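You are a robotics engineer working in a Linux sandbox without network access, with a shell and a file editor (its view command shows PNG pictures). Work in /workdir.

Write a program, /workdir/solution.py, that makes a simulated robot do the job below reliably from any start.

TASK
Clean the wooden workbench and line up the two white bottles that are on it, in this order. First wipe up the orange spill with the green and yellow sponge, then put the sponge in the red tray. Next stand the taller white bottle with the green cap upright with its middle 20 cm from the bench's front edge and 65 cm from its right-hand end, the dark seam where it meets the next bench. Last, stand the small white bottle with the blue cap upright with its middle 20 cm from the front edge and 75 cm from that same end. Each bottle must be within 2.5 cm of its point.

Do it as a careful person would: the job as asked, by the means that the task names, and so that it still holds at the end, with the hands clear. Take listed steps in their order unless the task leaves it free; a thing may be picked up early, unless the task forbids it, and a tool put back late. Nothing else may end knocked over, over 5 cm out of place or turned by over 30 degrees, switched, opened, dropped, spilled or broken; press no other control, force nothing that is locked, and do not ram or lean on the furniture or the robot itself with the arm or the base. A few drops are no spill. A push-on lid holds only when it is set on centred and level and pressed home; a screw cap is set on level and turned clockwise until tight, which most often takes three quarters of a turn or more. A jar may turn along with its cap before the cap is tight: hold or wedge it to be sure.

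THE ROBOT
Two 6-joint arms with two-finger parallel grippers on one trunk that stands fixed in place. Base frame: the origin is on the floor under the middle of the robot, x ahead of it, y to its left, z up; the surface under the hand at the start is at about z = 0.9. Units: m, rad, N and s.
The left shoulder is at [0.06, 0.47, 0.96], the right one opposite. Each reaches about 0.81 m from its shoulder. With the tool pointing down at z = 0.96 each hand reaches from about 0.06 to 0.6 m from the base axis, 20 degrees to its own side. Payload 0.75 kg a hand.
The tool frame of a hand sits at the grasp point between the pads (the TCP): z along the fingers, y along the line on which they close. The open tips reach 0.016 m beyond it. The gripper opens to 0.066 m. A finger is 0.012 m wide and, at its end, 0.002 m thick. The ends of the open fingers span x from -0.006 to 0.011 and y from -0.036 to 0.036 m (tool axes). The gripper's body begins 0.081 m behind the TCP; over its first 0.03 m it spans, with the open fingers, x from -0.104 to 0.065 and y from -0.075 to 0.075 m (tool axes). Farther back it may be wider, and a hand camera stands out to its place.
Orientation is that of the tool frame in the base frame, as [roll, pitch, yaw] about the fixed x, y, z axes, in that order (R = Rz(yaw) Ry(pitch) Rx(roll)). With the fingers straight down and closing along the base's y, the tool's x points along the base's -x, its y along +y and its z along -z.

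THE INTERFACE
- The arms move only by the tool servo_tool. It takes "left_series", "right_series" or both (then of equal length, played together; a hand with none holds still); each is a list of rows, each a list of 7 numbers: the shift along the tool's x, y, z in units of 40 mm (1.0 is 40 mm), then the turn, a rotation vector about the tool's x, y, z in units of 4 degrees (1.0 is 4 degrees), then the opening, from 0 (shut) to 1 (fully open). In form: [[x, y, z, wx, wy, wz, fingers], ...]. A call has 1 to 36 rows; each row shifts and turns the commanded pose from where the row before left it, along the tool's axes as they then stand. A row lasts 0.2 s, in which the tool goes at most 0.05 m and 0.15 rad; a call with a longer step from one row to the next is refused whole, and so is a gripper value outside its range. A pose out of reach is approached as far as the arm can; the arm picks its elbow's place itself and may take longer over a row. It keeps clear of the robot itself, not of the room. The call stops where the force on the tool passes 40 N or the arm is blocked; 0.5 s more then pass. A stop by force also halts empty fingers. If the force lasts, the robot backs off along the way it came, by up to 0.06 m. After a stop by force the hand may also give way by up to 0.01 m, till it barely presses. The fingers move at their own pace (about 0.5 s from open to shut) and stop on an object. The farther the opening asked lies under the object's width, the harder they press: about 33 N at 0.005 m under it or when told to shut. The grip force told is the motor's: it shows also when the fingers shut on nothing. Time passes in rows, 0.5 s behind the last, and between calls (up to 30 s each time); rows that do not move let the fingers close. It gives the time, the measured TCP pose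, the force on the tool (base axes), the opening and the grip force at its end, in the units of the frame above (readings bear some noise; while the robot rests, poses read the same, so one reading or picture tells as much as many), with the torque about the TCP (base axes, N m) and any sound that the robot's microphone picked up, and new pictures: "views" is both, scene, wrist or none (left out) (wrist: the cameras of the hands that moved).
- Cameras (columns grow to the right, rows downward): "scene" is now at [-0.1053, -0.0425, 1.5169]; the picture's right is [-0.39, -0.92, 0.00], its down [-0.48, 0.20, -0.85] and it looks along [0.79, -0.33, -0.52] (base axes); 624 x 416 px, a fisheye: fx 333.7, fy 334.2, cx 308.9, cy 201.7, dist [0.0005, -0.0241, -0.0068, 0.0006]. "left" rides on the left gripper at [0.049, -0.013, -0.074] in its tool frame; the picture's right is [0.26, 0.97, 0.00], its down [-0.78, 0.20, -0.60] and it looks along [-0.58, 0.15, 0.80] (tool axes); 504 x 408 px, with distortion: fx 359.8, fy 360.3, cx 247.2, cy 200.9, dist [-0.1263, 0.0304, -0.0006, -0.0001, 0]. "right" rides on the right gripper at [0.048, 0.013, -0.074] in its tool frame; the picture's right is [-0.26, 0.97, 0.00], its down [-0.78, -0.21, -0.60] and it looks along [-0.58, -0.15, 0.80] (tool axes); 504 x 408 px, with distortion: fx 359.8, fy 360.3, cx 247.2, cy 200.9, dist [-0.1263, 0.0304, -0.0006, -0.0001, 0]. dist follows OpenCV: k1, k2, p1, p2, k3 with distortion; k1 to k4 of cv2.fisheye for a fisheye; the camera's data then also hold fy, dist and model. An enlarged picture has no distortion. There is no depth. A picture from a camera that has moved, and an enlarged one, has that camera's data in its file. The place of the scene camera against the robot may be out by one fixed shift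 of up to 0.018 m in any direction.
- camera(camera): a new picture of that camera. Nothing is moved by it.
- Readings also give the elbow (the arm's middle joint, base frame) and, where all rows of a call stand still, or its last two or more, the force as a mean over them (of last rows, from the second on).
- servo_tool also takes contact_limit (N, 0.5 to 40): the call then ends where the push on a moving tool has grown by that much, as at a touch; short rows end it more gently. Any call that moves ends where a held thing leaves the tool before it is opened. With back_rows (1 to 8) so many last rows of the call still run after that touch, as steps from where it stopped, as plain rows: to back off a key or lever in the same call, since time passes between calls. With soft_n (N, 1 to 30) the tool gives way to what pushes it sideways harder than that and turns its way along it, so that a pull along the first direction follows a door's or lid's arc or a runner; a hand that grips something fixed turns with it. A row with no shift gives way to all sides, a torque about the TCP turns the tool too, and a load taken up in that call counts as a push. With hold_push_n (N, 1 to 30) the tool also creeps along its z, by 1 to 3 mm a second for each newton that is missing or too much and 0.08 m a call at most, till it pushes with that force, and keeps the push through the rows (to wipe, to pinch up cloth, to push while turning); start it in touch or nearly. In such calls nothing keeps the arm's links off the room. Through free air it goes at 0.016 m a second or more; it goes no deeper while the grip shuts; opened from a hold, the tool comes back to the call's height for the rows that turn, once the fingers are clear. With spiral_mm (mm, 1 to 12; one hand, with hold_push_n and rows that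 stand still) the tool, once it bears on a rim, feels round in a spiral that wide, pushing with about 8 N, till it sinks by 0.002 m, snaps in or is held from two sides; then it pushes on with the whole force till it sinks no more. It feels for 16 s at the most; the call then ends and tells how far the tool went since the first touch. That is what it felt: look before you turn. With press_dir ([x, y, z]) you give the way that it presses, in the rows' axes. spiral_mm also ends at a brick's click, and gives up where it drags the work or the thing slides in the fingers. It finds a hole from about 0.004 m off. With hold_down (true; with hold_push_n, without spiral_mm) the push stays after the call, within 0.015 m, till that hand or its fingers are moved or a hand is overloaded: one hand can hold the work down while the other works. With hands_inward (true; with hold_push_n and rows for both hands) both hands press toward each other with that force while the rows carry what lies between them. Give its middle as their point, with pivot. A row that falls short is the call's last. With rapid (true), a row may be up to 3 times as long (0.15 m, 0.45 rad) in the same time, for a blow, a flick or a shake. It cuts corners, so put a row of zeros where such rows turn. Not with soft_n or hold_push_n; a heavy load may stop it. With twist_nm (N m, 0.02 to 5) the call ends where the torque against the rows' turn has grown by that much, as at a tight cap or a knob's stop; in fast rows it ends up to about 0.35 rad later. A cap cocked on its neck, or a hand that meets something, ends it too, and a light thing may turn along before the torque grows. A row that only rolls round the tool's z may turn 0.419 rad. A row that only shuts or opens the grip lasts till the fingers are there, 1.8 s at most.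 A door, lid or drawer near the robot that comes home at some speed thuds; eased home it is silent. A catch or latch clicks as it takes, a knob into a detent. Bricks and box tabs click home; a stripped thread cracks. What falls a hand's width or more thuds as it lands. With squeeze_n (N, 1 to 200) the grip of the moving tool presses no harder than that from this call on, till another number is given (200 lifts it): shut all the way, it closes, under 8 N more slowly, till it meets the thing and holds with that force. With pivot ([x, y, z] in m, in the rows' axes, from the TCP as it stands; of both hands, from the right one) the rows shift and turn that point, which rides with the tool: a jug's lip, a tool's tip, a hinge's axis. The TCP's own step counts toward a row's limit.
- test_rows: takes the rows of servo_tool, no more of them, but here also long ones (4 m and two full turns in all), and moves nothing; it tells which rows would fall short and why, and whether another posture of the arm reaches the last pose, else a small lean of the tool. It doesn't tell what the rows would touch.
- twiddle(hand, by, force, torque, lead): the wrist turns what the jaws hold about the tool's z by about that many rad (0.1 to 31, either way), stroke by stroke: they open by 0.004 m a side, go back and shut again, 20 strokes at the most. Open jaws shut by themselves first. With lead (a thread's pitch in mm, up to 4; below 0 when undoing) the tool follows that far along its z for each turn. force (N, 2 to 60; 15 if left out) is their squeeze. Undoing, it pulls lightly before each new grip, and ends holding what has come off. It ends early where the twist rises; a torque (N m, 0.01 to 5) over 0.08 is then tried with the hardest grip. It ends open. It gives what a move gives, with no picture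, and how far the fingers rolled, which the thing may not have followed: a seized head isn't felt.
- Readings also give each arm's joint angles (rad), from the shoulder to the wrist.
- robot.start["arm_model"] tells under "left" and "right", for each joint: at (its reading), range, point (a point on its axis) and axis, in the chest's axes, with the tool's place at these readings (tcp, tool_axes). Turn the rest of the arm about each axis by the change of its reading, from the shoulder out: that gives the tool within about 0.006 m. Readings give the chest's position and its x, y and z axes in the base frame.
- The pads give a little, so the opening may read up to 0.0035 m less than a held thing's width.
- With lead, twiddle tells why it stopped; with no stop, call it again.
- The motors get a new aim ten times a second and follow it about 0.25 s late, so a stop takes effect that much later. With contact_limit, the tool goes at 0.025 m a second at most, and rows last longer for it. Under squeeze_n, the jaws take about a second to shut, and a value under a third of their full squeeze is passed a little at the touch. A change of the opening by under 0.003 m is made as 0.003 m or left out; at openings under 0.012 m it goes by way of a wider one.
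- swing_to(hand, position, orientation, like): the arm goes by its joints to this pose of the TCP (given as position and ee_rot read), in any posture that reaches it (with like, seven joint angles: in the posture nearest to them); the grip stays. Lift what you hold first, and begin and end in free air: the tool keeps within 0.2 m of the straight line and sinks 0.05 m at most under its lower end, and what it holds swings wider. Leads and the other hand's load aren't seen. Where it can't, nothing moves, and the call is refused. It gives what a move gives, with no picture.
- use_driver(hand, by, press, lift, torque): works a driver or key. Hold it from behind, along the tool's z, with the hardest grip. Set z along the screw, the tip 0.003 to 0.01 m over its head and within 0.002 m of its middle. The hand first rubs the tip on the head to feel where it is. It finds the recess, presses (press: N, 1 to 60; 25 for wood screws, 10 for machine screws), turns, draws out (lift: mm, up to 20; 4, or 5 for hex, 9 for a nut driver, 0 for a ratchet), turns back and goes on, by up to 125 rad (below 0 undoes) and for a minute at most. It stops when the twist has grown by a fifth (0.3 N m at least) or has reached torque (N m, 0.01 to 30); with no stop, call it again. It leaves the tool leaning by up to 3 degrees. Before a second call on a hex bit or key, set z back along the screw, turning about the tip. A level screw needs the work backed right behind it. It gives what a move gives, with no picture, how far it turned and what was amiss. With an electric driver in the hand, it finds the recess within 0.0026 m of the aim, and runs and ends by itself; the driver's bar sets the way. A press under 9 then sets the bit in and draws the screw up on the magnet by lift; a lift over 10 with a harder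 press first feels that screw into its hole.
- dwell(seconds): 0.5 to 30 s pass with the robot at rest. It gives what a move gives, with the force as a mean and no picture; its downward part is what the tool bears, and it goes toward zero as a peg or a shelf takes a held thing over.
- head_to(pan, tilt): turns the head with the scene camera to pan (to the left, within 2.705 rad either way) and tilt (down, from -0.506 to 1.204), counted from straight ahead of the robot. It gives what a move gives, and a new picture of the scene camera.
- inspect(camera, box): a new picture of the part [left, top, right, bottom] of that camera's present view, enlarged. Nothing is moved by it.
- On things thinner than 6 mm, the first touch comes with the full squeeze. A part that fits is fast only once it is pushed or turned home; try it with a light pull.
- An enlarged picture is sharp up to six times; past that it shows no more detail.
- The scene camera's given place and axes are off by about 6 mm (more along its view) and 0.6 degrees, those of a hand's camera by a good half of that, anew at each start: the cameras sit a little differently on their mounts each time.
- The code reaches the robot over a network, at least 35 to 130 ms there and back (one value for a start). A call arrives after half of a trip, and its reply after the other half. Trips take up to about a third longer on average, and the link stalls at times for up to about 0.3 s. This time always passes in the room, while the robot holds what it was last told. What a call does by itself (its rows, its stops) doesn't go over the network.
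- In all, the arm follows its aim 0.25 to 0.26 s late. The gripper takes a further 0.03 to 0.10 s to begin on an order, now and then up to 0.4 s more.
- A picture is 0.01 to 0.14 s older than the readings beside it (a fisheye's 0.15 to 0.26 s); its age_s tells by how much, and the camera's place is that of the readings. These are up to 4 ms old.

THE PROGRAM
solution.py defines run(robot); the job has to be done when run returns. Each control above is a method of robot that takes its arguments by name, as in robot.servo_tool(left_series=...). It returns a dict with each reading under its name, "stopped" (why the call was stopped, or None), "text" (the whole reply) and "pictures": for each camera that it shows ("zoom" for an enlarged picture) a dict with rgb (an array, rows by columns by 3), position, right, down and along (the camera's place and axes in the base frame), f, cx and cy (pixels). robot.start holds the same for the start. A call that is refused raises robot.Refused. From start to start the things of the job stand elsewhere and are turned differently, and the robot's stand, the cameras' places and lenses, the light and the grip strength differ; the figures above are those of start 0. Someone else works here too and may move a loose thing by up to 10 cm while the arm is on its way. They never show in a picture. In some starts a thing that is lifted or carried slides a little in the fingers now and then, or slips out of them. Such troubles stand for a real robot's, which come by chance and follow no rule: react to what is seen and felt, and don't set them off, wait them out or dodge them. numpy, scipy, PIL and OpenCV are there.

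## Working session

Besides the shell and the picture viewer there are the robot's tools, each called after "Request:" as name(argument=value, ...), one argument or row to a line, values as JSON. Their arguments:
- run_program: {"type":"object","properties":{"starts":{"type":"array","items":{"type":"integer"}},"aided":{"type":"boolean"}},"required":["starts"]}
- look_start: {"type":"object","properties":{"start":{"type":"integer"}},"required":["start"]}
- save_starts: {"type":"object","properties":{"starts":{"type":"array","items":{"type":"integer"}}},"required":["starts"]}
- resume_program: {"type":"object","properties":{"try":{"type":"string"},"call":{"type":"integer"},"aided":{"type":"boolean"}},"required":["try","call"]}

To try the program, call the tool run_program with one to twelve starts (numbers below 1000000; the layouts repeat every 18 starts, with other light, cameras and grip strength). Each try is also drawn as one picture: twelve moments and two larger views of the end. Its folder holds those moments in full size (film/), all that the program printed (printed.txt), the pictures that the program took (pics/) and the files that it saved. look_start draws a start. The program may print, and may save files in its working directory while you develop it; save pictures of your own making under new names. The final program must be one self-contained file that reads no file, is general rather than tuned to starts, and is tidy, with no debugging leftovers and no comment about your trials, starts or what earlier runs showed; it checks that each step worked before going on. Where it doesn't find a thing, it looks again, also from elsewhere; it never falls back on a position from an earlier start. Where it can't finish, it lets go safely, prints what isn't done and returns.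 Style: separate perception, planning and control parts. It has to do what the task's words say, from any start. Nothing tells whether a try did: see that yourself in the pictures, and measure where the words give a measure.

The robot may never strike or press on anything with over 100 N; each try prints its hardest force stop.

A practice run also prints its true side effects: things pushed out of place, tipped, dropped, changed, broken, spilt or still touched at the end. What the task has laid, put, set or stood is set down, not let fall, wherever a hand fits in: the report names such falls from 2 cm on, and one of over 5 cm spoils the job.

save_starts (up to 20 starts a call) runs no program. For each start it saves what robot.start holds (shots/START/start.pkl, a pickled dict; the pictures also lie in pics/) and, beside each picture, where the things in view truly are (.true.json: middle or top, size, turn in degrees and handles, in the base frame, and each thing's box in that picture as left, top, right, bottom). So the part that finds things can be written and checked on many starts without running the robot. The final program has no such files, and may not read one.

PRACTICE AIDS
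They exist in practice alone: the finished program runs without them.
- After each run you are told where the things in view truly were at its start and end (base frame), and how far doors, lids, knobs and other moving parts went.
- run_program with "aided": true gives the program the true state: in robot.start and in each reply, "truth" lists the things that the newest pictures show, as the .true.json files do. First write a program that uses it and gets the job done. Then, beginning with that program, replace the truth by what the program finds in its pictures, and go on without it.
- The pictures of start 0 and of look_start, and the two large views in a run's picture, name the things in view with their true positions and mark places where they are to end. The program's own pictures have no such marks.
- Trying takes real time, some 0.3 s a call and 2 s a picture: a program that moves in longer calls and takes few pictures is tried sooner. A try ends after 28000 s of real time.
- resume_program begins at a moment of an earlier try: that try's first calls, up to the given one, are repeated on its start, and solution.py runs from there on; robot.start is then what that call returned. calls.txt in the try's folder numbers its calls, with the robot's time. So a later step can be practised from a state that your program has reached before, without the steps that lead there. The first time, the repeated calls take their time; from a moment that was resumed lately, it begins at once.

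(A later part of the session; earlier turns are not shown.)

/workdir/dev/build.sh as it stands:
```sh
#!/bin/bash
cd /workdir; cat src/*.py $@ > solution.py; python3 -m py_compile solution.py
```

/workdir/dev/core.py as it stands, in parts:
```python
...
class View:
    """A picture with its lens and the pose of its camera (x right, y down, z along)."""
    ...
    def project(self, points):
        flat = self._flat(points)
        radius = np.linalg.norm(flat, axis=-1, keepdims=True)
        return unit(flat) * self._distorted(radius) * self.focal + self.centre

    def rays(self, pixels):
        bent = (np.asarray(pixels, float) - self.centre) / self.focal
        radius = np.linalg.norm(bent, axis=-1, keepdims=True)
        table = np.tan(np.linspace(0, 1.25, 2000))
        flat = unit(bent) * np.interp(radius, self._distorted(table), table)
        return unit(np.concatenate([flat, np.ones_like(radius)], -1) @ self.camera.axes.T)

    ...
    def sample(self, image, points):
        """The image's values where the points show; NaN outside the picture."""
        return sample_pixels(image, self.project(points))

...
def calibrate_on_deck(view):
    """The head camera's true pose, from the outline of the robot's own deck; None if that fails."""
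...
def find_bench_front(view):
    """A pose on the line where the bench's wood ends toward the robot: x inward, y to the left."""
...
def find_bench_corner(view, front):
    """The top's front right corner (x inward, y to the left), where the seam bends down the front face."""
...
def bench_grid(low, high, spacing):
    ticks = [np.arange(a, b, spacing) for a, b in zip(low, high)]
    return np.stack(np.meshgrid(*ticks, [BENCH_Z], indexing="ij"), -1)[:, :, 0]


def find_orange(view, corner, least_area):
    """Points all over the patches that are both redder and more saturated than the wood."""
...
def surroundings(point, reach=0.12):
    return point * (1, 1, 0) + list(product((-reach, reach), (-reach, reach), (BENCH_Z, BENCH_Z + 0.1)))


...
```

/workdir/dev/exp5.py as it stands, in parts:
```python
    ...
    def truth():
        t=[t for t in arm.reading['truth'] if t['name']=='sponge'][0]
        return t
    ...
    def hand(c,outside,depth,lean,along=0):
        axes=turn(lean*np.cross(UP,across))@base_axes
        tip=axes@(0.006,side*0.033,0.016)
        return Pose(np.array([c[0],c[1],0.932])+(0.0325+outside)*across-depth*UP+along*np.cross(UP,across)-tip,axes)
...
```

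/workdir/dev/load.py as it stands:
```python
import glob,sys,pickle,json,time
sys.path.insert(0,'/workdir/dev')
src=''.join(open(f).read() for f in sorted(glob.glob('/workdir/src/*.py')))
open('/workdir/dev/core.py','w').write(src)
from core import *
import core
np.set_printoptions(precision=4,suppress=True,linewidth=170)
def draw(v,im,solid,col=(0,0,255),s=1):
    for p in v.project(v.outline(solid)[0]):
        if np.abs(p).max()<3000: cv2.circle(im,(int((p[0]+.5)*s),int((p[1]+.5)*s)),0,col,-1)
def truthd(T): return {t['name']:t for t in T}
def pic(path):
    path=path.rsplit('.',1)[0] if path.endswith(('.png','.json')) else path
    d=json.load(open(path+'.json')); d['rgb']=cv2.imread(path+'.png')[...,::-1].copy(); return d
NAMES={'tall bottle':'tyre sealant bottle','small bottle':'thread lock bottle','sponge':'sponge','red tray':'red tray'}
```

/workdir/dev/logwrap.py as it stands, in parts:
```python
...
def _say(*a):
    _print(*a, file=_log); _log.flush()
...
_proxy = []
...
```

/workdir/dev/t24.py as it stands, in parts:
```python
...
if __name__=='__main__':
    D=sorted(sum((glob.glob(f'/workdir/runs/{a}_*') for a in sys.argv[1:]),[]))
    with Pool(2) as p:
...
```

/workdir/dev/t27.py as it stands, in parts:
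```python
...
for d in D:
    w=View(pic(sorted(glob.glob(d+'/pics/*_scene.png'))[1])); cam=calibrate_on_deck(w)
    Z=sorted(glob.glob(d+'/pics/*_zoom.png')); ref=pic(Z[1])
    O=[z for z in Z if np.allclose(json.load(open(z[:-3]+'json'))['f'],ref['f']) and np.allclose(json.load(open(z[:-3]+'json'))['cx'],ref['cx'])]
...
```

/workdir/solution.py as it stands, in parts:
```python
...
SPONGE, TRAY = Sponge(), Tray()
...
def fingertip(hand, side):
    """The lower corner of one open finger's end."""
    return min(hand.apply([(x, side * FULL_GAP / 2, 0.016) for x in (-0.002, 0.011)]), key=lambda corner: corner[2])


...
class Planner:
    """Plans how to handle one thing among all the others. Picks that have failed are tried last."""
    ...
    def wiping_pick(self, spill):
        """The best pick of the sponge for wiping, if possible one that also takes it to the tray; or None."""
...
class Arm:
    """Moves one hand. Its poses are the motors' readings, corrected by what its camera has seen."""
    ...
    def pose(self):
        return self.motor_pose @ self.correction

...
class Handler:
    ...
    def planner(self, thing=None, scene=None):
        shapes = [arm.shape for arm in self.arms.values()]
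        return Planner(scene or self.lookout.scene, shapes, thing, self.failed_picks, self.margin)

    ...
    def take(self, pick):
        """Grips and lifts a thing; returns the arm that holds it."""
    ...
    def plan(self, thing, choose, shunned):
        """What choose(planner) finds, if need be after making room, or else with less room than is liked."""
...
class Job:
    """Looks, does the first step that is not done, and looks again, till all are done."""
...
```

View /tmp/a.png

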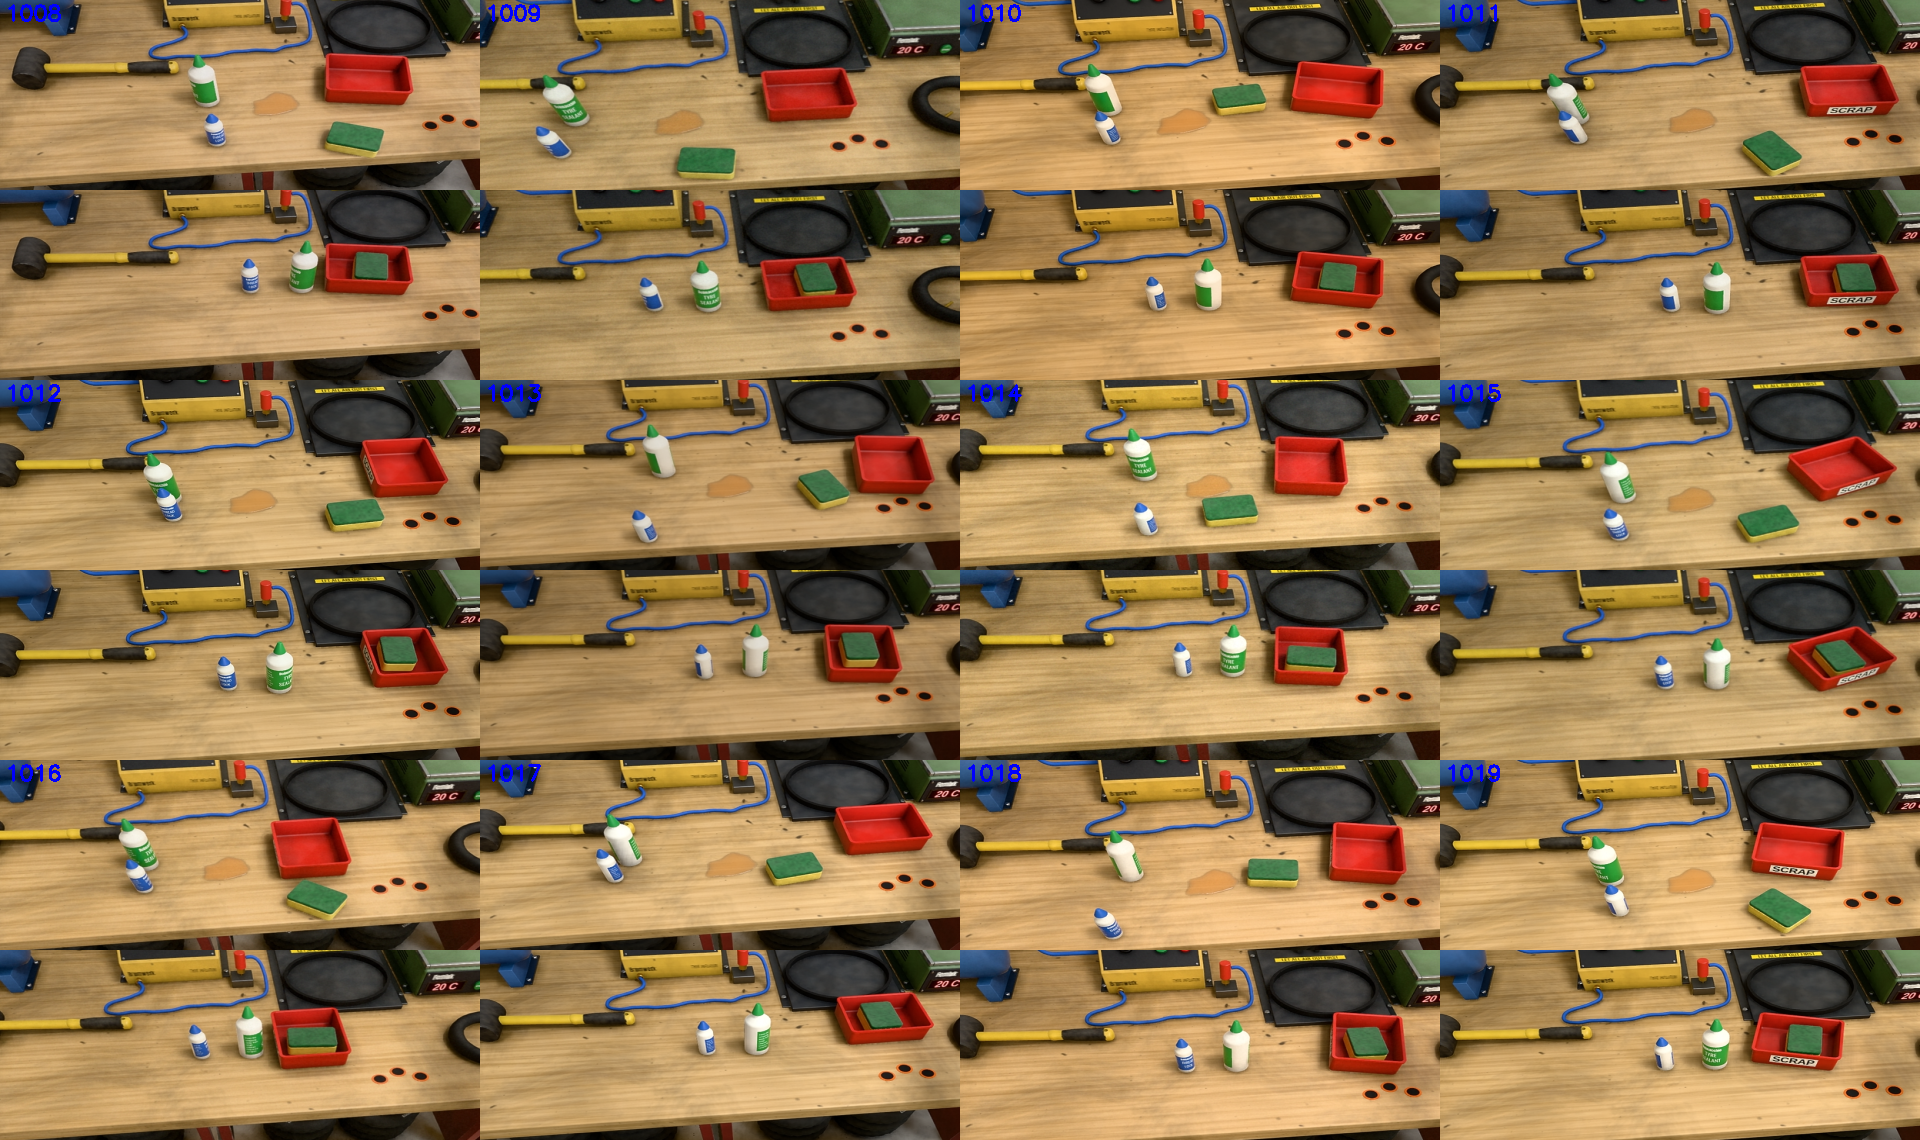

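View /tmp/b.png

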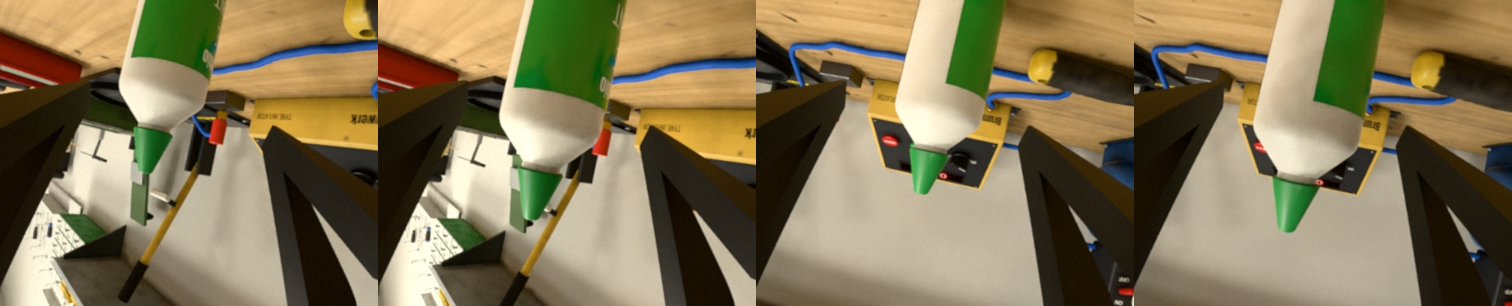

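```bash
cd /workdir/dev; cat > t28.py <<'EOF'
from load import *
# the spill's place before wiping and in the last close look at it before a bottle is moved
D=sorted(sum((glob.glob(f'/workdir/runs/{a}_*') for a in sys.argv[1:]),[])); tiles=[]
for d in D:
    w=View(pic(sorted(glob.glob(d+'/pics/*_scene.png'))[1])); cam=calibrate_on_deck(w)
    Z=sorted(glob.glob(d+'/pics/*_zoom.png')); V=[View(pic(z),cam) for z in Z]
    corner=find_bench_corner(V[0],find_bench_front(w)); spill=find_orange(V[1],corner,5e-4)[0]; c=spill.mean(0)
    px=w.project(surroundings(c)); mid=(px.min(0).clip(0)+px.max(0))/2
    off=[np.linalg.norm(w.project(cam.position+v.rays(v.size/2))-mid) for v in V]
    close=[v for v,o in zip(V[2:],off[2:]) if o<min(off[2:])+0.5]
    g=bench_grid(c[:2]-0.08,c[:2]+0.08,0.001)[::-1,::-1]
    t=np.vstack([np.nan_to_num(v.sample(v.rgb,g))[:160,:160] for v in (V[1],close[-1])]).astype(np.uint8)[...,::-1].copy()
    cv2.putText(t,d.split('start')[-1]+f' n{len(close)}',(5,15),0,0.5,(255,0,0),1); tiles.append(t)
while len(tiles)%6: tiles.append(tiles[0]*0)
cv2.imwrite('/tmp/c.png',np.vstack([np.hstack(tiles[i:i+6]) for i in range(0,len(tiles),6)]))
EOF
python3 t28.py 037 && ls -la /tmp/c.png
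```

```text
-rw-r--r-- 1 agent agent 663625 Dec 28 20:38 /tmp/c.png
```

View /tmp/c.png

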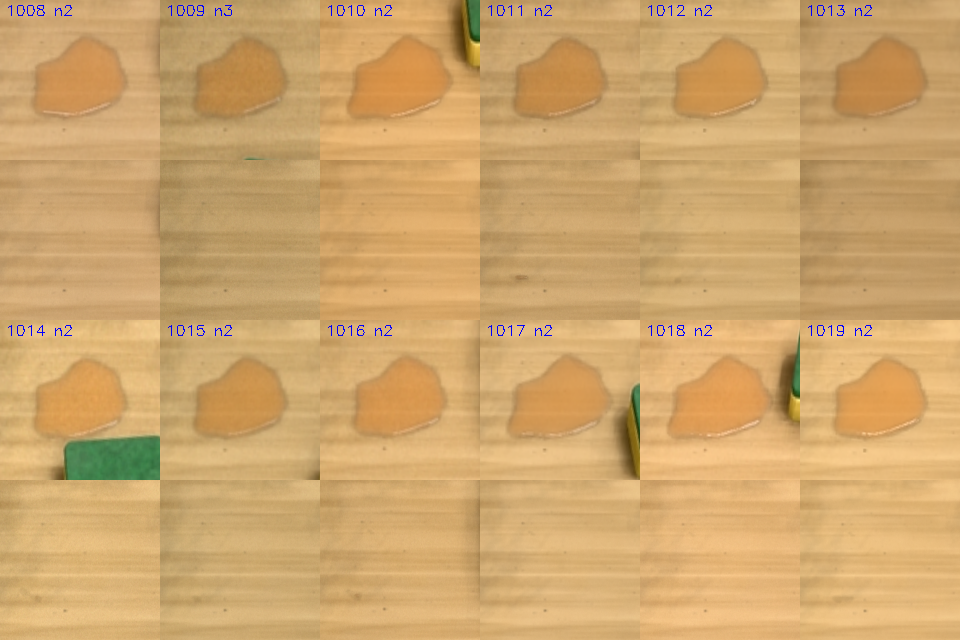

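Request:
run_program(
  starts=[1020,1021,1022,1023,1024,1025],
)

```text
start 1020: the program ran to its end; ended at 164 s after 137 calls; force stops 1, the hardest at 40 N; side effects: none; picture: runs/038_start1020/film.png
truly, at the start (base frame, m): sponge middle [0.26, -0.168, 0.916]; red tray middle [0.438, -0.292, 0.922], turned 86.0 degrees; tyre sealant bottle middle [0.445, 0.058, 0.965], turned -90.0 degrees; tyre bench top top [0.368, -0.03, 0.9], turned -90.0 degrees; thread lock bottle middle [0.309, 0.077, 0.945], turned 145.0 degrees; tube patch middle [0.3, -0.37, 0.901], turned 90.0 degrees; tube patch middle [0.32, -0.41, 0.901], turned 90.0 degrees; tube patch middle [0.3, -0.45, 0.901], turned 90.0 degrees; air hose middle [0.637, -0.007, 0.912]; rubber mallet middle [0.545, 0.27, 0.929], turned 90.0 degrees
truly, at the end (base frame, m): sponge middle [0.44, -0.292, 0.92]; red tray middle [0.438, -0.292, 0.922], turned 86.0 degrees; tyre sealant bottle middle [0.422, -0.129, 0.965], turned -112.0 degrees; tyre bench top top [0.368, -0.03, 0.9], turned -90.0 degrees; thread lock bottle middle [0.417, -0.036, 0.945], turned 150.0 degrees; tube patch middle [0.3, -0.45, 0.901], turned 90.0 degrees; scooter wheel middle [0.37, 0.57, 0.925], turned -70.0 degrees; tube patch middle [0.32, -0.41, 0.901], turned 90.0 degrees; half-filled inner tube middle [0.4, -0.63, 0.915], turned 130.0 degrees; tube patch middle [0.3, -0.37, 0.901], turned 90.0 degrees; rubber mallet middle [0.545, 0.27, 0.929], turned 90.0 degrees; patch press start button middle [0.593, -0.65, 0.93], slid to -0.0 (shut 0.0, open 0.003); patch press power switch middle [0.58, -0.705, 0.924], turned to -0.0 degrees (shut 0.0, open 50.0)
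truly, parts that move: patch press start button slides from 0 (shut) to 3 (open) mm: -0 at the start, -0 to -0 on the way, -0 at the end; patch press power switch turns from 0 (shut) to 50 (open) degrees: -0 at the start, -0 to -0 on the way, -0 at the end; tyre inflator vent button slides from 0 (shut) to 3 (open) mm: -0 at the start, -0 to -0 on the way, -0 at the end; tyre inflator fill button slides from 0 (shut) to 3 (open) mm: -0 at the start, -0 to -0 on the way, -0 at the end; tyre inflator pressure dial turns from 0 (shut) to 120 (open) degrees: -0 at the start, -0 to -0 on the way, -0 at the end; bead breaker lever turns from 0 (shut) to 70 (open) degrees: -0 at the start, -0 to -0 on the way, -0 at the end; compressor power switch turns from 0 (shut) to 50 (open) degrees: -0 at the start, -0 to -0 on the way, -0 at the end
The job is done.

start 1021: the program ran to its end; ended at 151 s after 129 calls; force stops 0; side effects: none; picture: runs/038_start1021/film.png
truly, at the start (base frame, m): sponge middle [0.268, -0.129, 0.916]; red tray middle [0.459, -0.304, 0.922], turned -109.0 degrees; tyre sealant bottle middle [0.438, 0.204, 0.965], turned 57.0 degrees; tyre bench top top [0.368, 0.02, 0.9], turned -90.0 degrees; thread lock bottle middle [0.292, 0.17, 0.945], turned 67.0 degrees; tube patch middle [0.3, -0.32, 0.901], turned 90.0 degrees; tube patch middle [0.32, -0.36, 0.901], turned 90.0 degrees; tube patch middle [0.3, -0.4, 0.901], turned 90.0 degrees; air hose middle [0.637, 0.043, 0.912]; half-filled inner tube middle [0.4, -0.58, 0.915], turned 130.0 degrees; air chuck middle [0.71, -0.085, 0.957], turned -90.0 degrees
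truly, at the end (base frame, m): sponge middle [0.457, -0.321, 0.92]; red tray middle [0.459, -0.304, 0.922], turned -109.0 degrees; tyre sealant bottle middle [0.418, -0.081, 0.965], turned 11.0 degrees; tyre bench top top [0.368, 0.02, 0.9], turned -90.0 degrees; thread lock bottle middle [0.418, 0.017, 0.945], turned 48.0 degrees; half-filled inner tube middle [0.4, -0.58, 0.915], turned 130.0 degrees; tube patch middle [0.3, -0.4, 0.901], turned 90.0 degrees; scooter wheel middle [0.37, 0.62, 0.925], turned -70.0 degrees; tube patch middle [0.32, -0.36, 0.901], turned 90.0 degrees; tube patch middle [0.3, -0.32, 0.901], turned 90.0 degrees; rubber mallet middle [0.545, 0.32, 0.929], turned 90.0 degrees; patch press start button middle [0.593, -0.6, 0.93], slid to -0.0 (shut 0.0, open 0.003); patch press power switch middle [0.58, -0.655, 0.924], turned to -0.0 degrees (shut 0.0, open 50.0); half-filled inner tube middle [0.36, -0.85, 0.915], turned 130.0 degrees
truly, parts that move: patch press start button slides from 0 (shut) to 3 (open) mm: -0 at the start, -0 to -0 on the way, -0 at the end; patch press power switch turns from 0 (shut) to 50 (open) degrees: -0 at the start, -0 to -0 on the way, -0 at the end; tyre inflator vent button slides from 0 (shut) to 3 (open) mm: -0 at the start, -0 to -0 on the way, -0 at the end; tyre inflator fill button slides from 0 (shut) to 3 (open) mm: -0 at the start, -0 to -0 on the way, -0 at the end; tyre inflator pressure dial turns from 0 (shut) to 120 (open) degrees: -0 at the start, -0 to -0 on the way, -0 at the end; bead breaker lever turns from 0 (shut) to 70 (open) degrees: -0 at the start, -0 to -0 on the way, -0 at the end; compressor power switch turns from 0 (shut) to 50 (open) degrees: -0 at the start, -0 to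 -0 on the way, -0 at the end
The job is done.

start 1022: the program ran to its end; ended at 169 s after 138 calls; force stops 1, the hardest at 40 N; side effects: none; picture: runs/038_start1022/film.png
truly, at the start (base frame, m): sponge middle [0.272, -0.129, 0.916]; red tray middle [0.442, -0.328, 0.922], turned -161.0 degrees; tyre sealant bottle middle [0.428, 0.133, 0.965], turned -65.0 degrees; tyre bench top top [0.368, 0.02, 0.9], turned -90.0 degrees; thread lock bottle middle [0.292, 0.114, 0.945], turned -82.0 degrees; tube patch middle [0.3, -0.32, 0.901], turned 90.0 degrees; tube patch middle [0.32, -0.36, 0.901], turned 90.0 degrees; tube patch middle [0.3, -0.4, 0.901], turned 90.0 degrees; air hose middle [0.637, 0.044, 0.912]
truly, at the end (base frame, m): sponge middle [0.436, -0.322, 0.92]; red tray middle [0.447, -0.342, 0.922], turned -160.0 degrees; tyre sealant bottle middle [0.419, -0.082, 0.965], turned -60.0 degrees; tyre bench top top [0.368, 0.02, 0.9], turned -90.0 degrees; thread lock bottle middle [0.419, 0.015, 0.945], turned -63.0 degrees; half-filled inner tube middle [0.4, -0.58, 0.915], turned 130.0 degrees; tube patch middle [0.3, -0.4, 0.901], turned 90.0 degrees; scooter wheel middle [0.37, 0.62, 0.925], turned -70.0 degrees; tube patch middle [0.32, -0.36, 0.901], turned 90.0 degrees; tube patch middle [0.3, -0.32, 0.901], turned 90.0 degrees; rubber mallet middle [0.545, 0.32, 0.929], turned 90.0 degrees; patch press start button middle [0.593, -0.6, 0.93], slid to -0.0 (shut 0.0, open 0.003); patch press power switch middle [0.581, -0.655, 0.924], turned to -0.0 degrees (shut 0.0, open 50.0); half-filled inner tube middle [0.36, -0.85, 0.915], turned 130.0 degrees
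truly, parts that move: patch press start button slides from 0 (shut) to 3 (open) mm: -0 at the start, -0 to -0 on the way, -0 at the end; patch press power switch turns from 0 (shut) to 50 (open) degrees: -0 at the start, -0 to -0 on the way, -0 at the end; tyre inflator vent button slides from 0 (shut) to 3 (open) mm: -0 at the start, -0 to -0 on the way, -0 at the end; tyre inflator fill button slides from 0 (shut) to 3 (open) mm: -0 at the start, -0 to -0 on the way, -0 at the end; tyre inflator pressure dial turns from 0 (shut) to 120 (open) degrees: -0 at the start, -0 to -0 on the way, -0 at the end; bead breaker lever turns from 0 (shut) to 70 (open) degrees: -0 at the start, -0 to -0 on the way, -0 at the end; compressor power switch turns from 0 (shut) to 50 (open) degrees: -0 at the start, -0 to -0 on the way, -0 at the end
The job is done.

start 1023: the program ran to its end; ended at 156 s after 134 calls; force stops 0; side effects: none; picture: runs/038_start1023/film.png
truly, at the start (base frame, m): sponge middle [0.313, -0.24, 0.916]; red tray middle [0.457, -0.224, 0.922], turned 85.0 degrees; tyre sealant bottle middle [0.474, 0.118, 0.965], turned -84.0 degrees; tyre bench top top [0.368, 0.02, 0.9], turned -90.0 degrees; thread lock bottle middle [0.39, 0.141, 0.945], turned -27.0 degrees; tube patch middle [0.3, -0.32, 0.901], turned 90.0 degrees; tube patch middle [0.32, -0.36, 0.901], turned 90.0 degrees; tube patch middle [0.3, -0.4, 0.901], turned 90.0 degrees; air hose middle [0.637, 0.043, 0.912]; air chuck middle [0.71, -0.085, 0.957], turned -90.0 degrees; rubber mallet middle [0.545, 0.32, 0.929], turned 90.0 degrees; half-filled inner tube middle [0.4, -0.58, 0.915], turned 130.0 degrees
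truly, at the end (base frame, m): sponge middle [0.453, -0.237, 0.92]; red tray middle [0.457, -0.224, 0.922], turned 85.0 degrees; tyre sealant bottle middle [0.425, -0.092, 0.965], turned -49.0 degrees; tyre bench top top [0.368, 0.02, 0.9], turned -90.0 degrees; thread lock bottle middle [0.42, 0.016, 0.945], turned -27.0 degrees; half-filled inner tube middle [0.4, -0.58, 0.915], turned 130.0 degrees; tube patch middle [0.3, -0.4, 0.901], turned 90.0 degrees; scooter wheel middle [0.37, 0.62, 0.925], turned -70.0 degrees; tube patch middle [0.32, -0.36, 0.901], turned 90.0 degrees; tube patch middle [0.3, -0.32, 0.901], turned 90.0 degrees; rubber mallet middle [0.545, 0.32, 0.929], turned 90.0 degrees; patch press start button middle [0.593, -0.6, 0.93], slid to -0.0 (shut 0.0, open 0.003); patch press power switch middle [0.58, -0.655, 0.924], turned to -0.0 degrees (shut 0.0, open 50.0); half-filled inner tube middle [0.36, -0.85, 0.915], turned 130.0 degrees
truly, parts that move: patch press start button slides from 0 (shut) to 3 (open) mm: -0 at the start, -0 to -0 on the way, -0 at the end; patch press power switch turns from 0 (shut) to 50 (open) degrees: -0 at the start, -0 to -0 on the way, -0 at the end; tyre inflator vent button slides from 0 (shut) to 3 (open) mm: -0 at the start, -0 to -0 on the way, -0 at the end; tyre inflator fill button slides from 0 (shut) to 3 (open) mm: -0 at the start, -0 to -0 on the way, -0 at the end; tyre inflator pressure dial turns from 0 (shut) to 120 (open) degrees: -0 at the start, -0 to -0 on the way, -0 at the end; bead breaker lever turns from 0 (shut) to 70 (open) degrees: -0 at the start, -0 to -0 on the way, -0 at the end; compressor power switch turns from 0 (shut) to 50 (open) degrees: -0 at the start, -0 to -0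 on the way, -0 at the end; compressor drain valve turns from 0 (shut) to 90 (open) degrees: -0 at the start, -0 to -0 on the way, -0 at the end
The job is done.

start 1024: the program ran to its end; ended at 167 s after 138 calls; force stops 1, the hardest at 40 N; side effects: none; picture: runs/038_start1024/film.png
truly, at the start (base frame, m): sponge middle [0.329, -0.211, 0.916]; red tray middle [0.476, -0.302, 0.922], turned 91.0 degrees; tyre sealant bottle middle [0.447, 0.028, 0.965], turned -124.0 degrees; tyre bench top top [0.368, -0.03, 0.9], turned -90.0 degrees; thread lock bottle middle [0.377, 0.068, 0.945], turned -97.0 degrees; tube patch middle [0.3, -0.37, 0.901], turned 90.0 degrees; tube patch middle [0.32, -0.41, 0.901], turned 90.0 degrees; tube patch middle [0.3, -0.45, 0.901], turned 90.0 degrees; air hose middle [0.637, -0.007, 0.912]; half-filled inner tube middle [0.4, -0.63, 0.915], turned 130.0 degrees; air chuck middle [0.71, -0.135, 0.957], turned -90.0 degrees; rubber mallet middle [0.545, 0.27, 0.929], turned 90.0 degrees
truly, at the end (base frame, m): sponge middle [0.475, -0.321, 0.92]; red tray middle [0.476, -0.302, 0.922], turned 91.0 degrees; tyre sealant bottle middle [0.424, -0.129, 0.965], turned -172.0 degrees; tyre bench top top [0.368, -0.03, 0.9], turned -90.0 degrees; thread lock bottle middle [0.419, -0.033, 0.945], turned -98.0 degrees; tube patch middle [0.3, -0.45, 0.901], turned 90.0 degrees; scooter wheel middle [0.37, 0.57, 0.925], turned -70.0 degrees; tube patch middle [0.32, -0.41, 0.901], turned 90.0 degrees; half-filled inner tube middle [0.4, -0.63, 0.915], turned 130.0 degrees; tube patch middle [0.3, -0.37, 0.901], turned 90.0 degrees; rubber mallet middle [0.545, 0.27, 0.929], turned 90.0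 degrees; patch press start button middle [0.593, -0.65, 0.93], slid to -0.0 (shut 0.0, open 0.003); patch press power switch middle [0.58, -0.705, 0.924], turned to -0.0 degrees (shut 0.0, open 50.0)
truly, parts that move: patch press start button slides from 0 (shut) to 3 (open) mm: -0 at the start, -0 to -0 on the way, -0 at the end; patch press power switch turns from 0 (shut) to 50 (open) degrees: -0 at the start, -0 to -0 on the way, -0 at the end; tyre inflator vent button slides from 0 (shut) to 3 (open) mm: -0 at the start, -0 to -0 on the way, -0 at the end; tyre inflator fill button slides from 0 (shut) to 3 (open) mm: -0 at the start, -0 to -0 on the way, -0 at the end; tyre inflator pressure dial turns from 0 (shut) to 120 (open) degrees: -0 at the start, -0 to -0 on the way, -0 at the end; bead breaker lever turns from 0 (shut) to 70 (open) degrees: -0 at the start, -0 to -0 on the way, -0 at the end; compressor power switch turns from 0 (shut) to 50 (open) degrees: -0 at the start, -0 to -0 on the way, -0 at the end
The job is done.

start 1025: the program ran to its end; ended at 294 s after 246 calls; force stops 0; side effects: none; picture: runs/038_start1025/film.png
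truly, at the start (base frame, m): sponge middle [0.363, -0.283, 0.916]; red tray middle [0.504, -0.294, 0.922], turned 101.0 degrees; tyre sealant bottle middle [0.473, 0.062, 0.965], turned 25.0 degrees; tyre bench top top [0.418, -0.03, 0.9], turned -90.0 degrees; thread lock bottle middle [0.287, 0.089, 0.945], turned 155.0 degrees; tube patch middle [0.35, -0.37, 0.901], turned 90.0 degrees; tube patch middle [0.37, -0.41, 0.901], turned 90.0 degrees; tube patch middle [0.35, -0.45, 0.901], turned 90.0 degrees; half-filled inner tube middle [0.45, -0.63, 0.915], turned 130.0 degrees
truly, at the end (base frame, m): sponge middle [0.534, -0.302, 0.92]; red tray middle [0.535, -0.291, 0.922], turned 90.0 degrees; tyre sealant bottle middle [0.465, -0.126, 0.965], turned 7.0 degrees; tyre bench top top [0.418, -0.03, 0.9], turned -90.0 degrees; thread lock bottle middle [0.468, -0.031, 0.945], turned 139.0 degrees; tube patch middle [0.35, -0.45, 0.901], turned 90.0 degrees; tube patch middle [0.37, -0.41, 0.901], turned 90.0 degrees; scooter wheel middle [0.42, 0.57, 0.925], turned -70.0 degrees; tube patch middle [0.35, -0.37, 0.901], turned 90.0 degrees; half-filled inner tube middle [0.45, -0.63, 0.915], turned 130.0 degrees; rubber mallet middle [0.595, 0.27, 0.929], turned 90.0 degrees; patch press start button middle [0.643, -0.65, 0.93], slid to -0.0 (shut 0.0, open 0.003)
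truly, parts that move: patch press start button slides from 0 (shut) to 3 (open) mm: -0 at the start, -0 to -0 on the way, -0 at the end; patch press power switch turns from 0 (shut) to 50 (open) degrees: -0 at the start, -0 to -0 on the way, -0 at the end; tyre inflator vent button slides from 0 (shut) to 3 (open) mm: -0 at the start, -0 to -0 on the way, -0 at the end; tyre inflator fill button slides from 0 (shut) to 3 (open) mm: -0 at the start, -0 to -0 on the way, -0 at the end; tyre inflator pressure dial turns from 0 (shut) to 120 (open) degrees: -0 at the start, -0 to -0 on the way, -0 at the end; bead breaker lever turns from 0 (shut) to 70 (open) degrees: -0 at the start, -0 to -0 on the way, -0 at the end
Setback: the sponge does not lie flat between the fingers.
Setback: the sponge does not lie flat between the fingers.
Setback: the sponge does not lie flat between the fingers.
The job is done.
```

```bash
cd /workdir/dev; python3 t28.py 038; python3 t27.py 038 1025 1022 | cut -c1-50 | awk '{k=$4 $5; if(k!=p)print; p=k}'; ls ../runs/038_start1025/pics/*right.png | xargs -n1 basename | tr '\n' ' '; python3 - <<'EOF'
import cv2,glob,numpy as np
L=sorted(glob.glob('/workdir/runs/038_start1025/pics/*right.png'))[1:21]
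T=[]
for l in L:
    t=cv2.resize(cv2.imread(l),None,fx=.55,fy=.55,interpolation=cv2.INTER_AREA); cv2.putText(t,l[-13:-10],(3,15),0,.5,(255,255,255),2); T.append(t)
while len(T)%5: T.append(T[0]*0)
cv2.imwrite('/tmp/b.png',np.vstack([np.hstack(T[i:i+5]) for i in range(0,len(T),5)]))
EOF
```

```text
006_zoom.png {'red tray': [0.448, -0.332], 'tall b
088_zoom.png {'red tray': [0.453, -0.346], 'tall b
006_zoom.png {'red tray': [0.509, -0.298], 'tall b
047_zoom.png {'red tray': [0.51, -0.298], 'tall bo
088_zoom.png {'red tray': [0.518, -0.297], 'tall b
099_zoom.png {'red tray': [0.517, -0.298], 'tall b
127_zoom.png {'red tray': [0.53, -0.296], 'tall bo
137_zoom.png {'red tray': [0.529, -0.296], 'tall b
165_zoom.png {'red tray': [0.54, -0.295], 'tall bo
180_zoom.png {'red tray': [0.539, -0.295], 'tall b
201_zoom.png {'red tray': [0.54, -0.295], 'tall bo
215_zoom.png {'red tray': None, 'tall bottle': [0.
239_zoom.png {'red tray': [0.54, -0.295], 'tall bo
000_right.png 018_right.png 021_right.png 034_right.png 042_right.png 059_right.png 062_right.png 075_right.png 083_right.png 100_right.png 102_right.png 115_right.png 122_right.png 138_right.png 141_right.png 154_right.png 197_right.png 216_right.png 218_right.png 
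```

View /tmp/b.png

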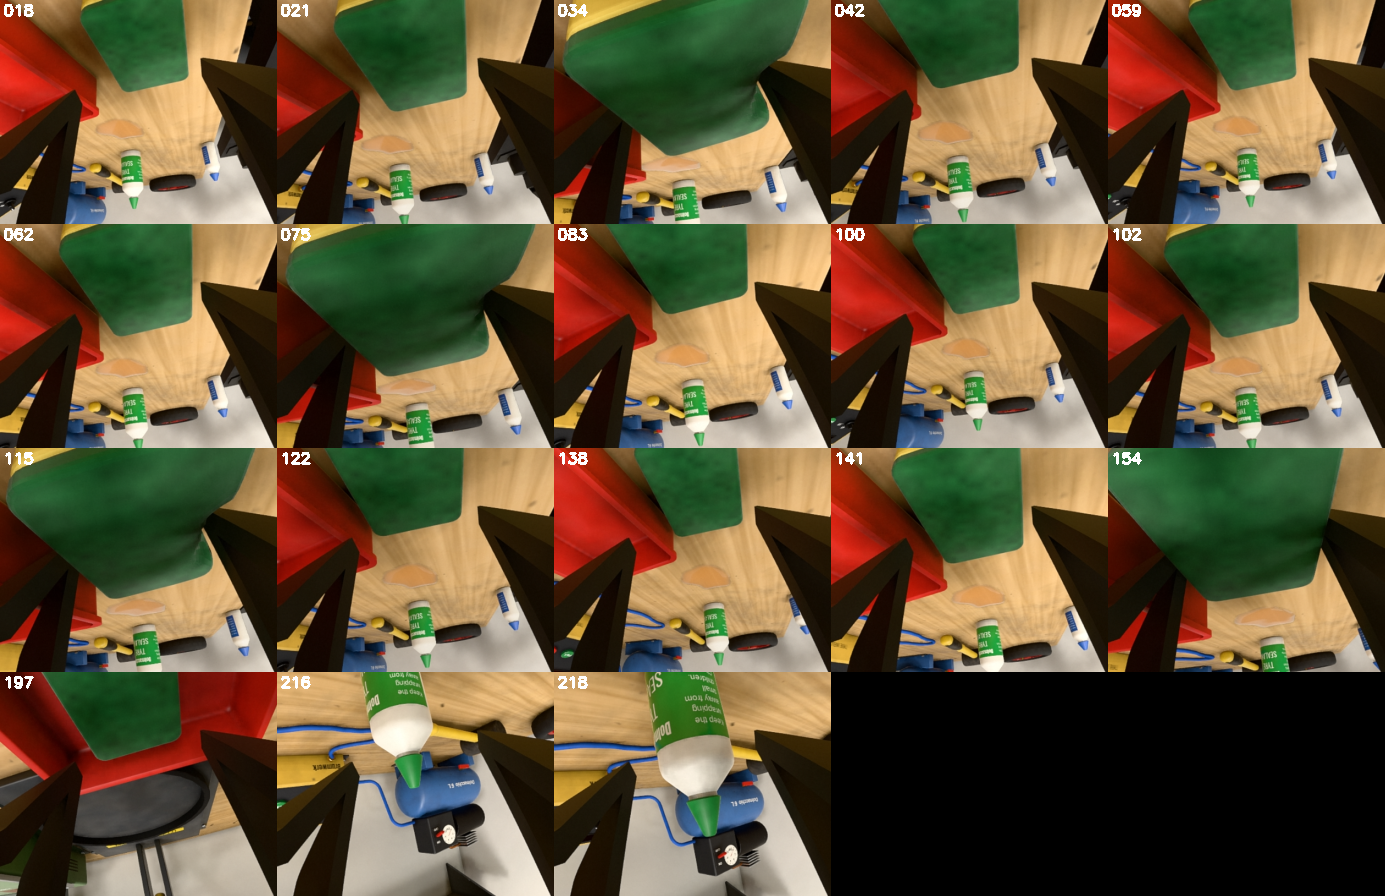

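```bash
cd /workdir; cp solution.py dev/solution_037.py; rm -rf dev/src_037; cp -r src dev/src_037; cat > dev/only_pick.py <<'EOF'

# ---- development: only the sponge's pick, with the true geometry of each stage ----
_straddle_plan = Planner.straddle
def _straddle_logged(self, pick):
    poses = _straddle_plan(self, pick)
    lead = int(np.sign(-poses[0].axes[2, 1]))
    _say('    plan lead', lead, 'across', np.round(lead * pick.hand.axes[:, 1], 2).tolist(), 'tilt', int(np.degrees(np.pi - pick.hand.lean)), 'sponge', np.round(self.pose.position, 4).tolist())
    _state['lead'], _state['pose'], _state['across'] = lead, self.pose, lead * pick.hand.axes[:, 1]
    return poses
_state = {}
Planner.straddle = _straddle_logged
_follow = Arm.follow
def _follow_logged(self, *a, **k):
    import sys
    _follow(self, *a, **k)
    if 'straddle' in (sys._getframe(1).f_code.co_name, sys._getframe(2).f_code.co_name):
        p, ac = _state['pose'], _state['across']; t = _proxy[0].truth.get('sponge')
        tips = [fingertip(self.pose, s * _state['lead']) - p.position for s in (1, -1)]
        _say('      tips out/depth', [(round((s * tip @ ac - 0.0325) * 1000, 1), round((0.016 - tip[2]) * 1000, 1)) for s, tip in zip((1, -1), tips)].__repr__().replace('np.float64', ''), 'sponge', t and (round(float((t['centre'] - p.position) @ ac * 1000), 1), t['top_z']))
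Arm.follow = _follow_logged
def _wipe(self):
    handler = self.handler
    handler.take(handler.plan(SPONGE, lambda planner: planner.wiping_pick(self.residue), self.kept_free))
    raise StopAsyncIteration
Job.wipe = _wipe
_run2 = run
def run(robot):
    with suppress(StopAsyncIteration): _run2(robot)
EOF
dev/build.sh dev/logwrap.py dev/only_pick.py; echo built
```

```text
built
```

Request:
run_program(
  starts=[1025,70],
  aided=true,
)

```text
start 1025: the program ran to its end; ended at 39 s after 31 calls; force stops 0; side effects: sponge is still touched; sponge was laid on the spill, not wiped over it; picture: runs/039_start1025/film.png
truly, at the start (base frame, m): sponge middle [0.363, -0.283, 0.916]; red tray middle [0.504, -0.294, 0.922], turned 101.0 degrees; tyre sealant bottle middle [0.473, 0.062, 0.965], turned 25.0 degrees; tyre bench top top [0.418, -0.03, 0.9], turned -90.0 degrees; thread lock bottle middle [0.287, 0.089, 0.945], turned 155.0 degrees; tube patch middle [0.35, -0.37, 0.901], turned 90.0 degrees; tube patch middle [0.37, -0.41, 0.901], turned 90.0 degrees; tube patch middle [0.35, -0.45, 0.901], turned 90.0 degrees; half-filled inner tube middle [0.45, -0.63, 0.915], turned 130.0 degrees
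truly, at the end (base frame, m): sponge middle [0.375, -0.284, 0.931]; red tray middle [0.504, -0.294, 0.922], turned 101.0 degrees; tyre sealant bottle middle [0.473, 0.062, 0.965], turned 25.0 degrees; tyre bench top top [0.418, -0.03, 0.9], turned -90.0 degrees; thread lock bottle middle [0.287, 0.089, 0.945], turned 155.0 degrees; tube patch middle [0.35, -0.37, 0.901], turned 90.0 degrees; tube patch middle [0.37, -0.41, 0.901], turned 90.0 degrees; tube patch middle [0.35, -0.45, 0.901], turned 90.0 degrees; scooter wheel middle [0.42, 0.57, 0.925], turned -70.0 degrees; small tyre middle [0.502, -0.252, 0.61], turned 115.0 degrees; half-filled inner tube middle [0.45, -0.63, 0.915], turned 130.0 degrees; small tyre middle [0.501, -0.255, 0.56], turned 161.0 degrees; small tyre middle [0.498, -0.486, 0.61], turned -59.0 degrees; rubber mallet middle [0.595, 0.27, 0.929], turned 90.0 degrees; air chuck middle [0.76, -0.135, 0.957], turned -90.0 degrees; air hose middle [0.687, -0.007, 0.912]
truly, parts that move: patch press start button slides from 0 (shut) to 3 (open) mm: -0 at the start, -0 to -0 on the way, -0 at the end; patch press power switch turns from 0 (shut) to 50 (open) degrees: -0 at the start, -0 to -0 on the way, -0 at the end

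start 70: the program ran to its end; ended at 41 s after 35 calls; force stops 0; side effects: sponge is still touched; sponge was laid on the spill, not wiped over it; picture: runs/039_start70/film.png
truly, at the start (base frame, m): sponge middle [0.329, -0.211, 0.916]; red tray middle [0.476, -0.302, 0.922], turned 91.0 degrees; tyre sealant bottle middle [0.447, 0.028, 0.965], turned -124.0 degrees; tyre bench top top [0.368, -0.03, 0.9], turned -90.0 degrees; thread lock bottle middle [0.377, 0.068, 0.945], turned -97.0 degrees; tube patch middle [0.3, -0.37, 0.901], turned 90.0 degrees; tube patch middle [0.32, -0.41, 0.901], turned 90.0 degrees; tube patch middle [0.3, -0.45, 0.901], turned 90.0 degrees; air hose middle [0.637, -0.006, 0.912]; half-filled inner tube middle [0.4, -0.63, 0.915], turned 130.0 degrees
truly, at the end (base frame, m): sponge middle [0.337, -0.197, 0.93]; red tray middle [0.476, -0.302, 0.922], turned 91.0 degrees; tyre sealant bottle middle [0.447, 0.028, 0.965], turned -124.0 degrees; tyre bench top top [0.368, -0.03, 0.9], turned -90.0 degrees; thread lock bottle middle [0.377, 0.068, 0.945], turned -97.0 degrees; tube patch middle [0.3, -0.37, 0.901], turned 90.0 degrees; tube patch middle [0.32, -0.41, 0.901], turned 90.0 degrees; tube patch middle [0.3, -0.45, 0.901], turned 90.0 degrees; scooter wheel middle [0.37, 0.57, 0.925], turned -70.0 degrees; small tyre middle [0.452, -0.252, 0.61], turned 115.0 degrees; air hose middle [0.637, -0.006, 0.912]; rubber mallet middle [0.545, 0.27, 0.929], turned 90.0 degrees; air chuck middle [0.71, -0.135, 0.957], turned -90.0 degrees; small tyre middle [0.451, -0.254, 0.56], turned 161.0 degrees; half-filled inner tube middle [0.4, -0.63, 0.915], turned 130.0 degrees; small tyre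 middle [0.449, -0.254, 0.51], turned -120.0 degrees
truly, parts that move: patch press start button slides from 0 (shut) to 3 (open) mm: -0 at the start, -0 to -0 on the way, -0 at the end; patch press power switch turns from 0 (shut) to 50 (open) degrees: -0 at the start, -0 to -0 on the way, -0 at the end
```

```bash
cd /workdir; for s in 1025 70; do echo == $s; grep -E "plan lead|tips|sight|##" runs/039_start$s/log.txt | cut -c1-150; done; sed -n '18,36p' runs/038_start1025/calls.txt | cut -c1-170; echo; sed -n '18,32p' runs/039_start1025/calls.txt | cut -c1-100
```

```text
== 1025
16 cam view<sight
    sight sponge tool-axes shift [-2.4, 3.9, 3.6] turn [-3.1, 0.3, -1.0] in-tool [2.9, 4.3, 88.9] corr [0.0, 0.0, 0.0] [0.0, 0.0, 0.0]
18 cam view<sight
    sight sponge tool-axes shift [0.3, -0.1, -1.6] turn [-0.2, 0.0, 0.2] in-tool [4.9, -0.5, 58.5] corr [2.9, 0.9, -3.7] [3.1, -0.3, 1.0]
    plan lead 1 across [-1.0, -0.01, 0.0] tilt 24 sponge [0.3636, -0.2847, 0.916]
      tips out/depth [((9.8), (-16.3)), ((-10.4), (-30.9))] sponge (0.6, 0.932)
      tips out/depth [((15.6), (-10.9)), ((-19.9), (-36.7))] sponge (0.6, 0.932)
      tips out/depth [((17.2), (7.2)), ((-21.6), (-18.8))] sponge (0.6, 0.932)
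      tips out/depth [((10.7), (11.1)), ((-14.7), (-14.1))] sponge (0.6, 0.932)
      tips out/depth [((0.6), (7.7)), ((-4.8), (-18.0))] sponge (0.6, 0.932)
      tips out/depth [((-3.3), (9.0)), ((1.0), (-11.8))] sponge (-1.4, 0.932)
      tips out/depth [((-5.9), (9.3)), ((5.4), (-4.6))] sponge (-4.4, 0.932)
      tips out/depth [((-10.0), (9.9)), ((10.6), (2.8))] sponge (-7.4, 0.932)
      tips out/depth [((-12.8), (12.5)), ((13.8), (12.7))] sponge (-10.4, 0.932)
      tips out/depth [((-12.3), (25.9)), ((13.3), (26.7))] sponge (-11.4, 0.932)
== 70
16 cam view<sight
    sight sponge tool-axes shift [3.5, 1.8, 0.9] turn [-0.6, 0.2, 0.8] in-tool [5.3, -1.7, 86.6] corr [0.0, 0.0, 0.0] [0.0, 0.0, 0.0]
20 cam view<sight
    sight sponge tool-axes shift [0.3, 0.1, -0.0] turn [-0.1, 0.0, -0.1] in-tool [3.3, 0.1, 57.4] corr [-3.2, -0.9, -0.9] [0.6, -0.2, -0.8]
    plan lead -1 across [-0.54, -0.84, -0.0] tilt 24 sponge [0.3316, -0.2127, 0.916]
      tips out/depth [((12.1), (-14.1)), ((-12.7), (-28.8))] sponge (-0.0, 0.932)
      tips out/depth [((16.5), (-12.3)), ((-20.7), (-38.1))] sponge (-0.0, 0.932)
      tips out/depth [((16.3), (3.3)), ((-20.8), (-23.2))] sponge (-0.0, 0.932)
      tips out/depth [((16.0), (9.0)), ((-20.0), (-16.3))] sponge (-0.0, 0.932)
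      tips out/depth [((15.2), (7.9)), ((-19.2), (-17.2))] sponge (-0.0, 0.932)
      tips out/depth [((7.3), (7.1)), ((-11.4), (-18.5))] sponge (-0.0, 0.932)
      tips out/depth [((0.0), (7.5)), ((-4.3), (-18.5))] sponge (-0.0, 0.932)
      tips out/depth [((-3.1), (7.3)), ((0.6), (-13.9))] sponge (-2.8, 0.932)
      tips out/depth [((-5.6), (9.0)), ((5.0), (-5.0))] sponge (-4.2, 0.932)
      tips out/depth [((-10.2), (10.0)), ((10.8), (2.9))] sponge (-8.9, 0.932)
      tips out/depth [((-14.6), (12.2)), ((15.6), (12.4))] sponge (-12.5, 0.932)
      tips out/depth [((-16.0), (26.8)), ((17.0), (27.3))] sponge (-15.6, 0.932)
18 25.3 s camera
19 26.9 s servo_tool
20 28.1 s servo_tool
21 29.5 s servo_tool
22 30.7 s servo_tool
23 31.9 s servo_tool
24 33.1 s servo_tool
25 34.3 s servo_tool
26 35.7 s servo_tool
27 37.1 s servo_tool
28 38.3 s servo_tool
29 38.4 s camera
30 39.5 s servo_tool
31 40.9 s servo_tool
32 42.5 s servo_tool
33 44.1 s servo_tool
34 45.5 s servo_tool
35 46.9 s servo_tool
36 46.9 s camera

18 22.6 s camera
19 24.1 s servo_tool
20 25.5 s servo_tool
21 26.9 s servo_tool
22 28.1 s servo_tool
23 29.3 s servo_tool
24 30.5 s servo_tool
25 31.7 s servo_tool
26 33.0 s servo_tool
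27 34.4 s servo_tool
28 35.7 s servo_tool
29 35.8 s camera
30 37.8 s servo_tool
31 38.8 s servo_tool
```

```bash
cd /workdir; python3 - <<'EOF'
import cv2,glob,numpy as np
L=['runs/038_start1025/pics/034_right.png','runs/038_start1025/pics/115_right.png',sorted(glob.glob('runs/039_start1025/pics/*right.png'))[3]]
cv2.imwrite('/tmp/b.png',np.hstack([cv2.convertScaleAbs(cv2.imread(l),alpha=1.6) for l in L]))
EOF
ls runs/038_start1025 runs/038_start1025/film
```

```text
runs/038_start1025:
calls.txt
film
film.png
pics
printed.txt
solution.py

runs/038_start1025/film:
00_0s.png
01_20s.png
02_37s.png
03_65s.png
04_82s.png
05_99s.png
06_119s.png
07_142s.png
08_169s.png
09_213s.png
10_251s.png
11_294s.png
```

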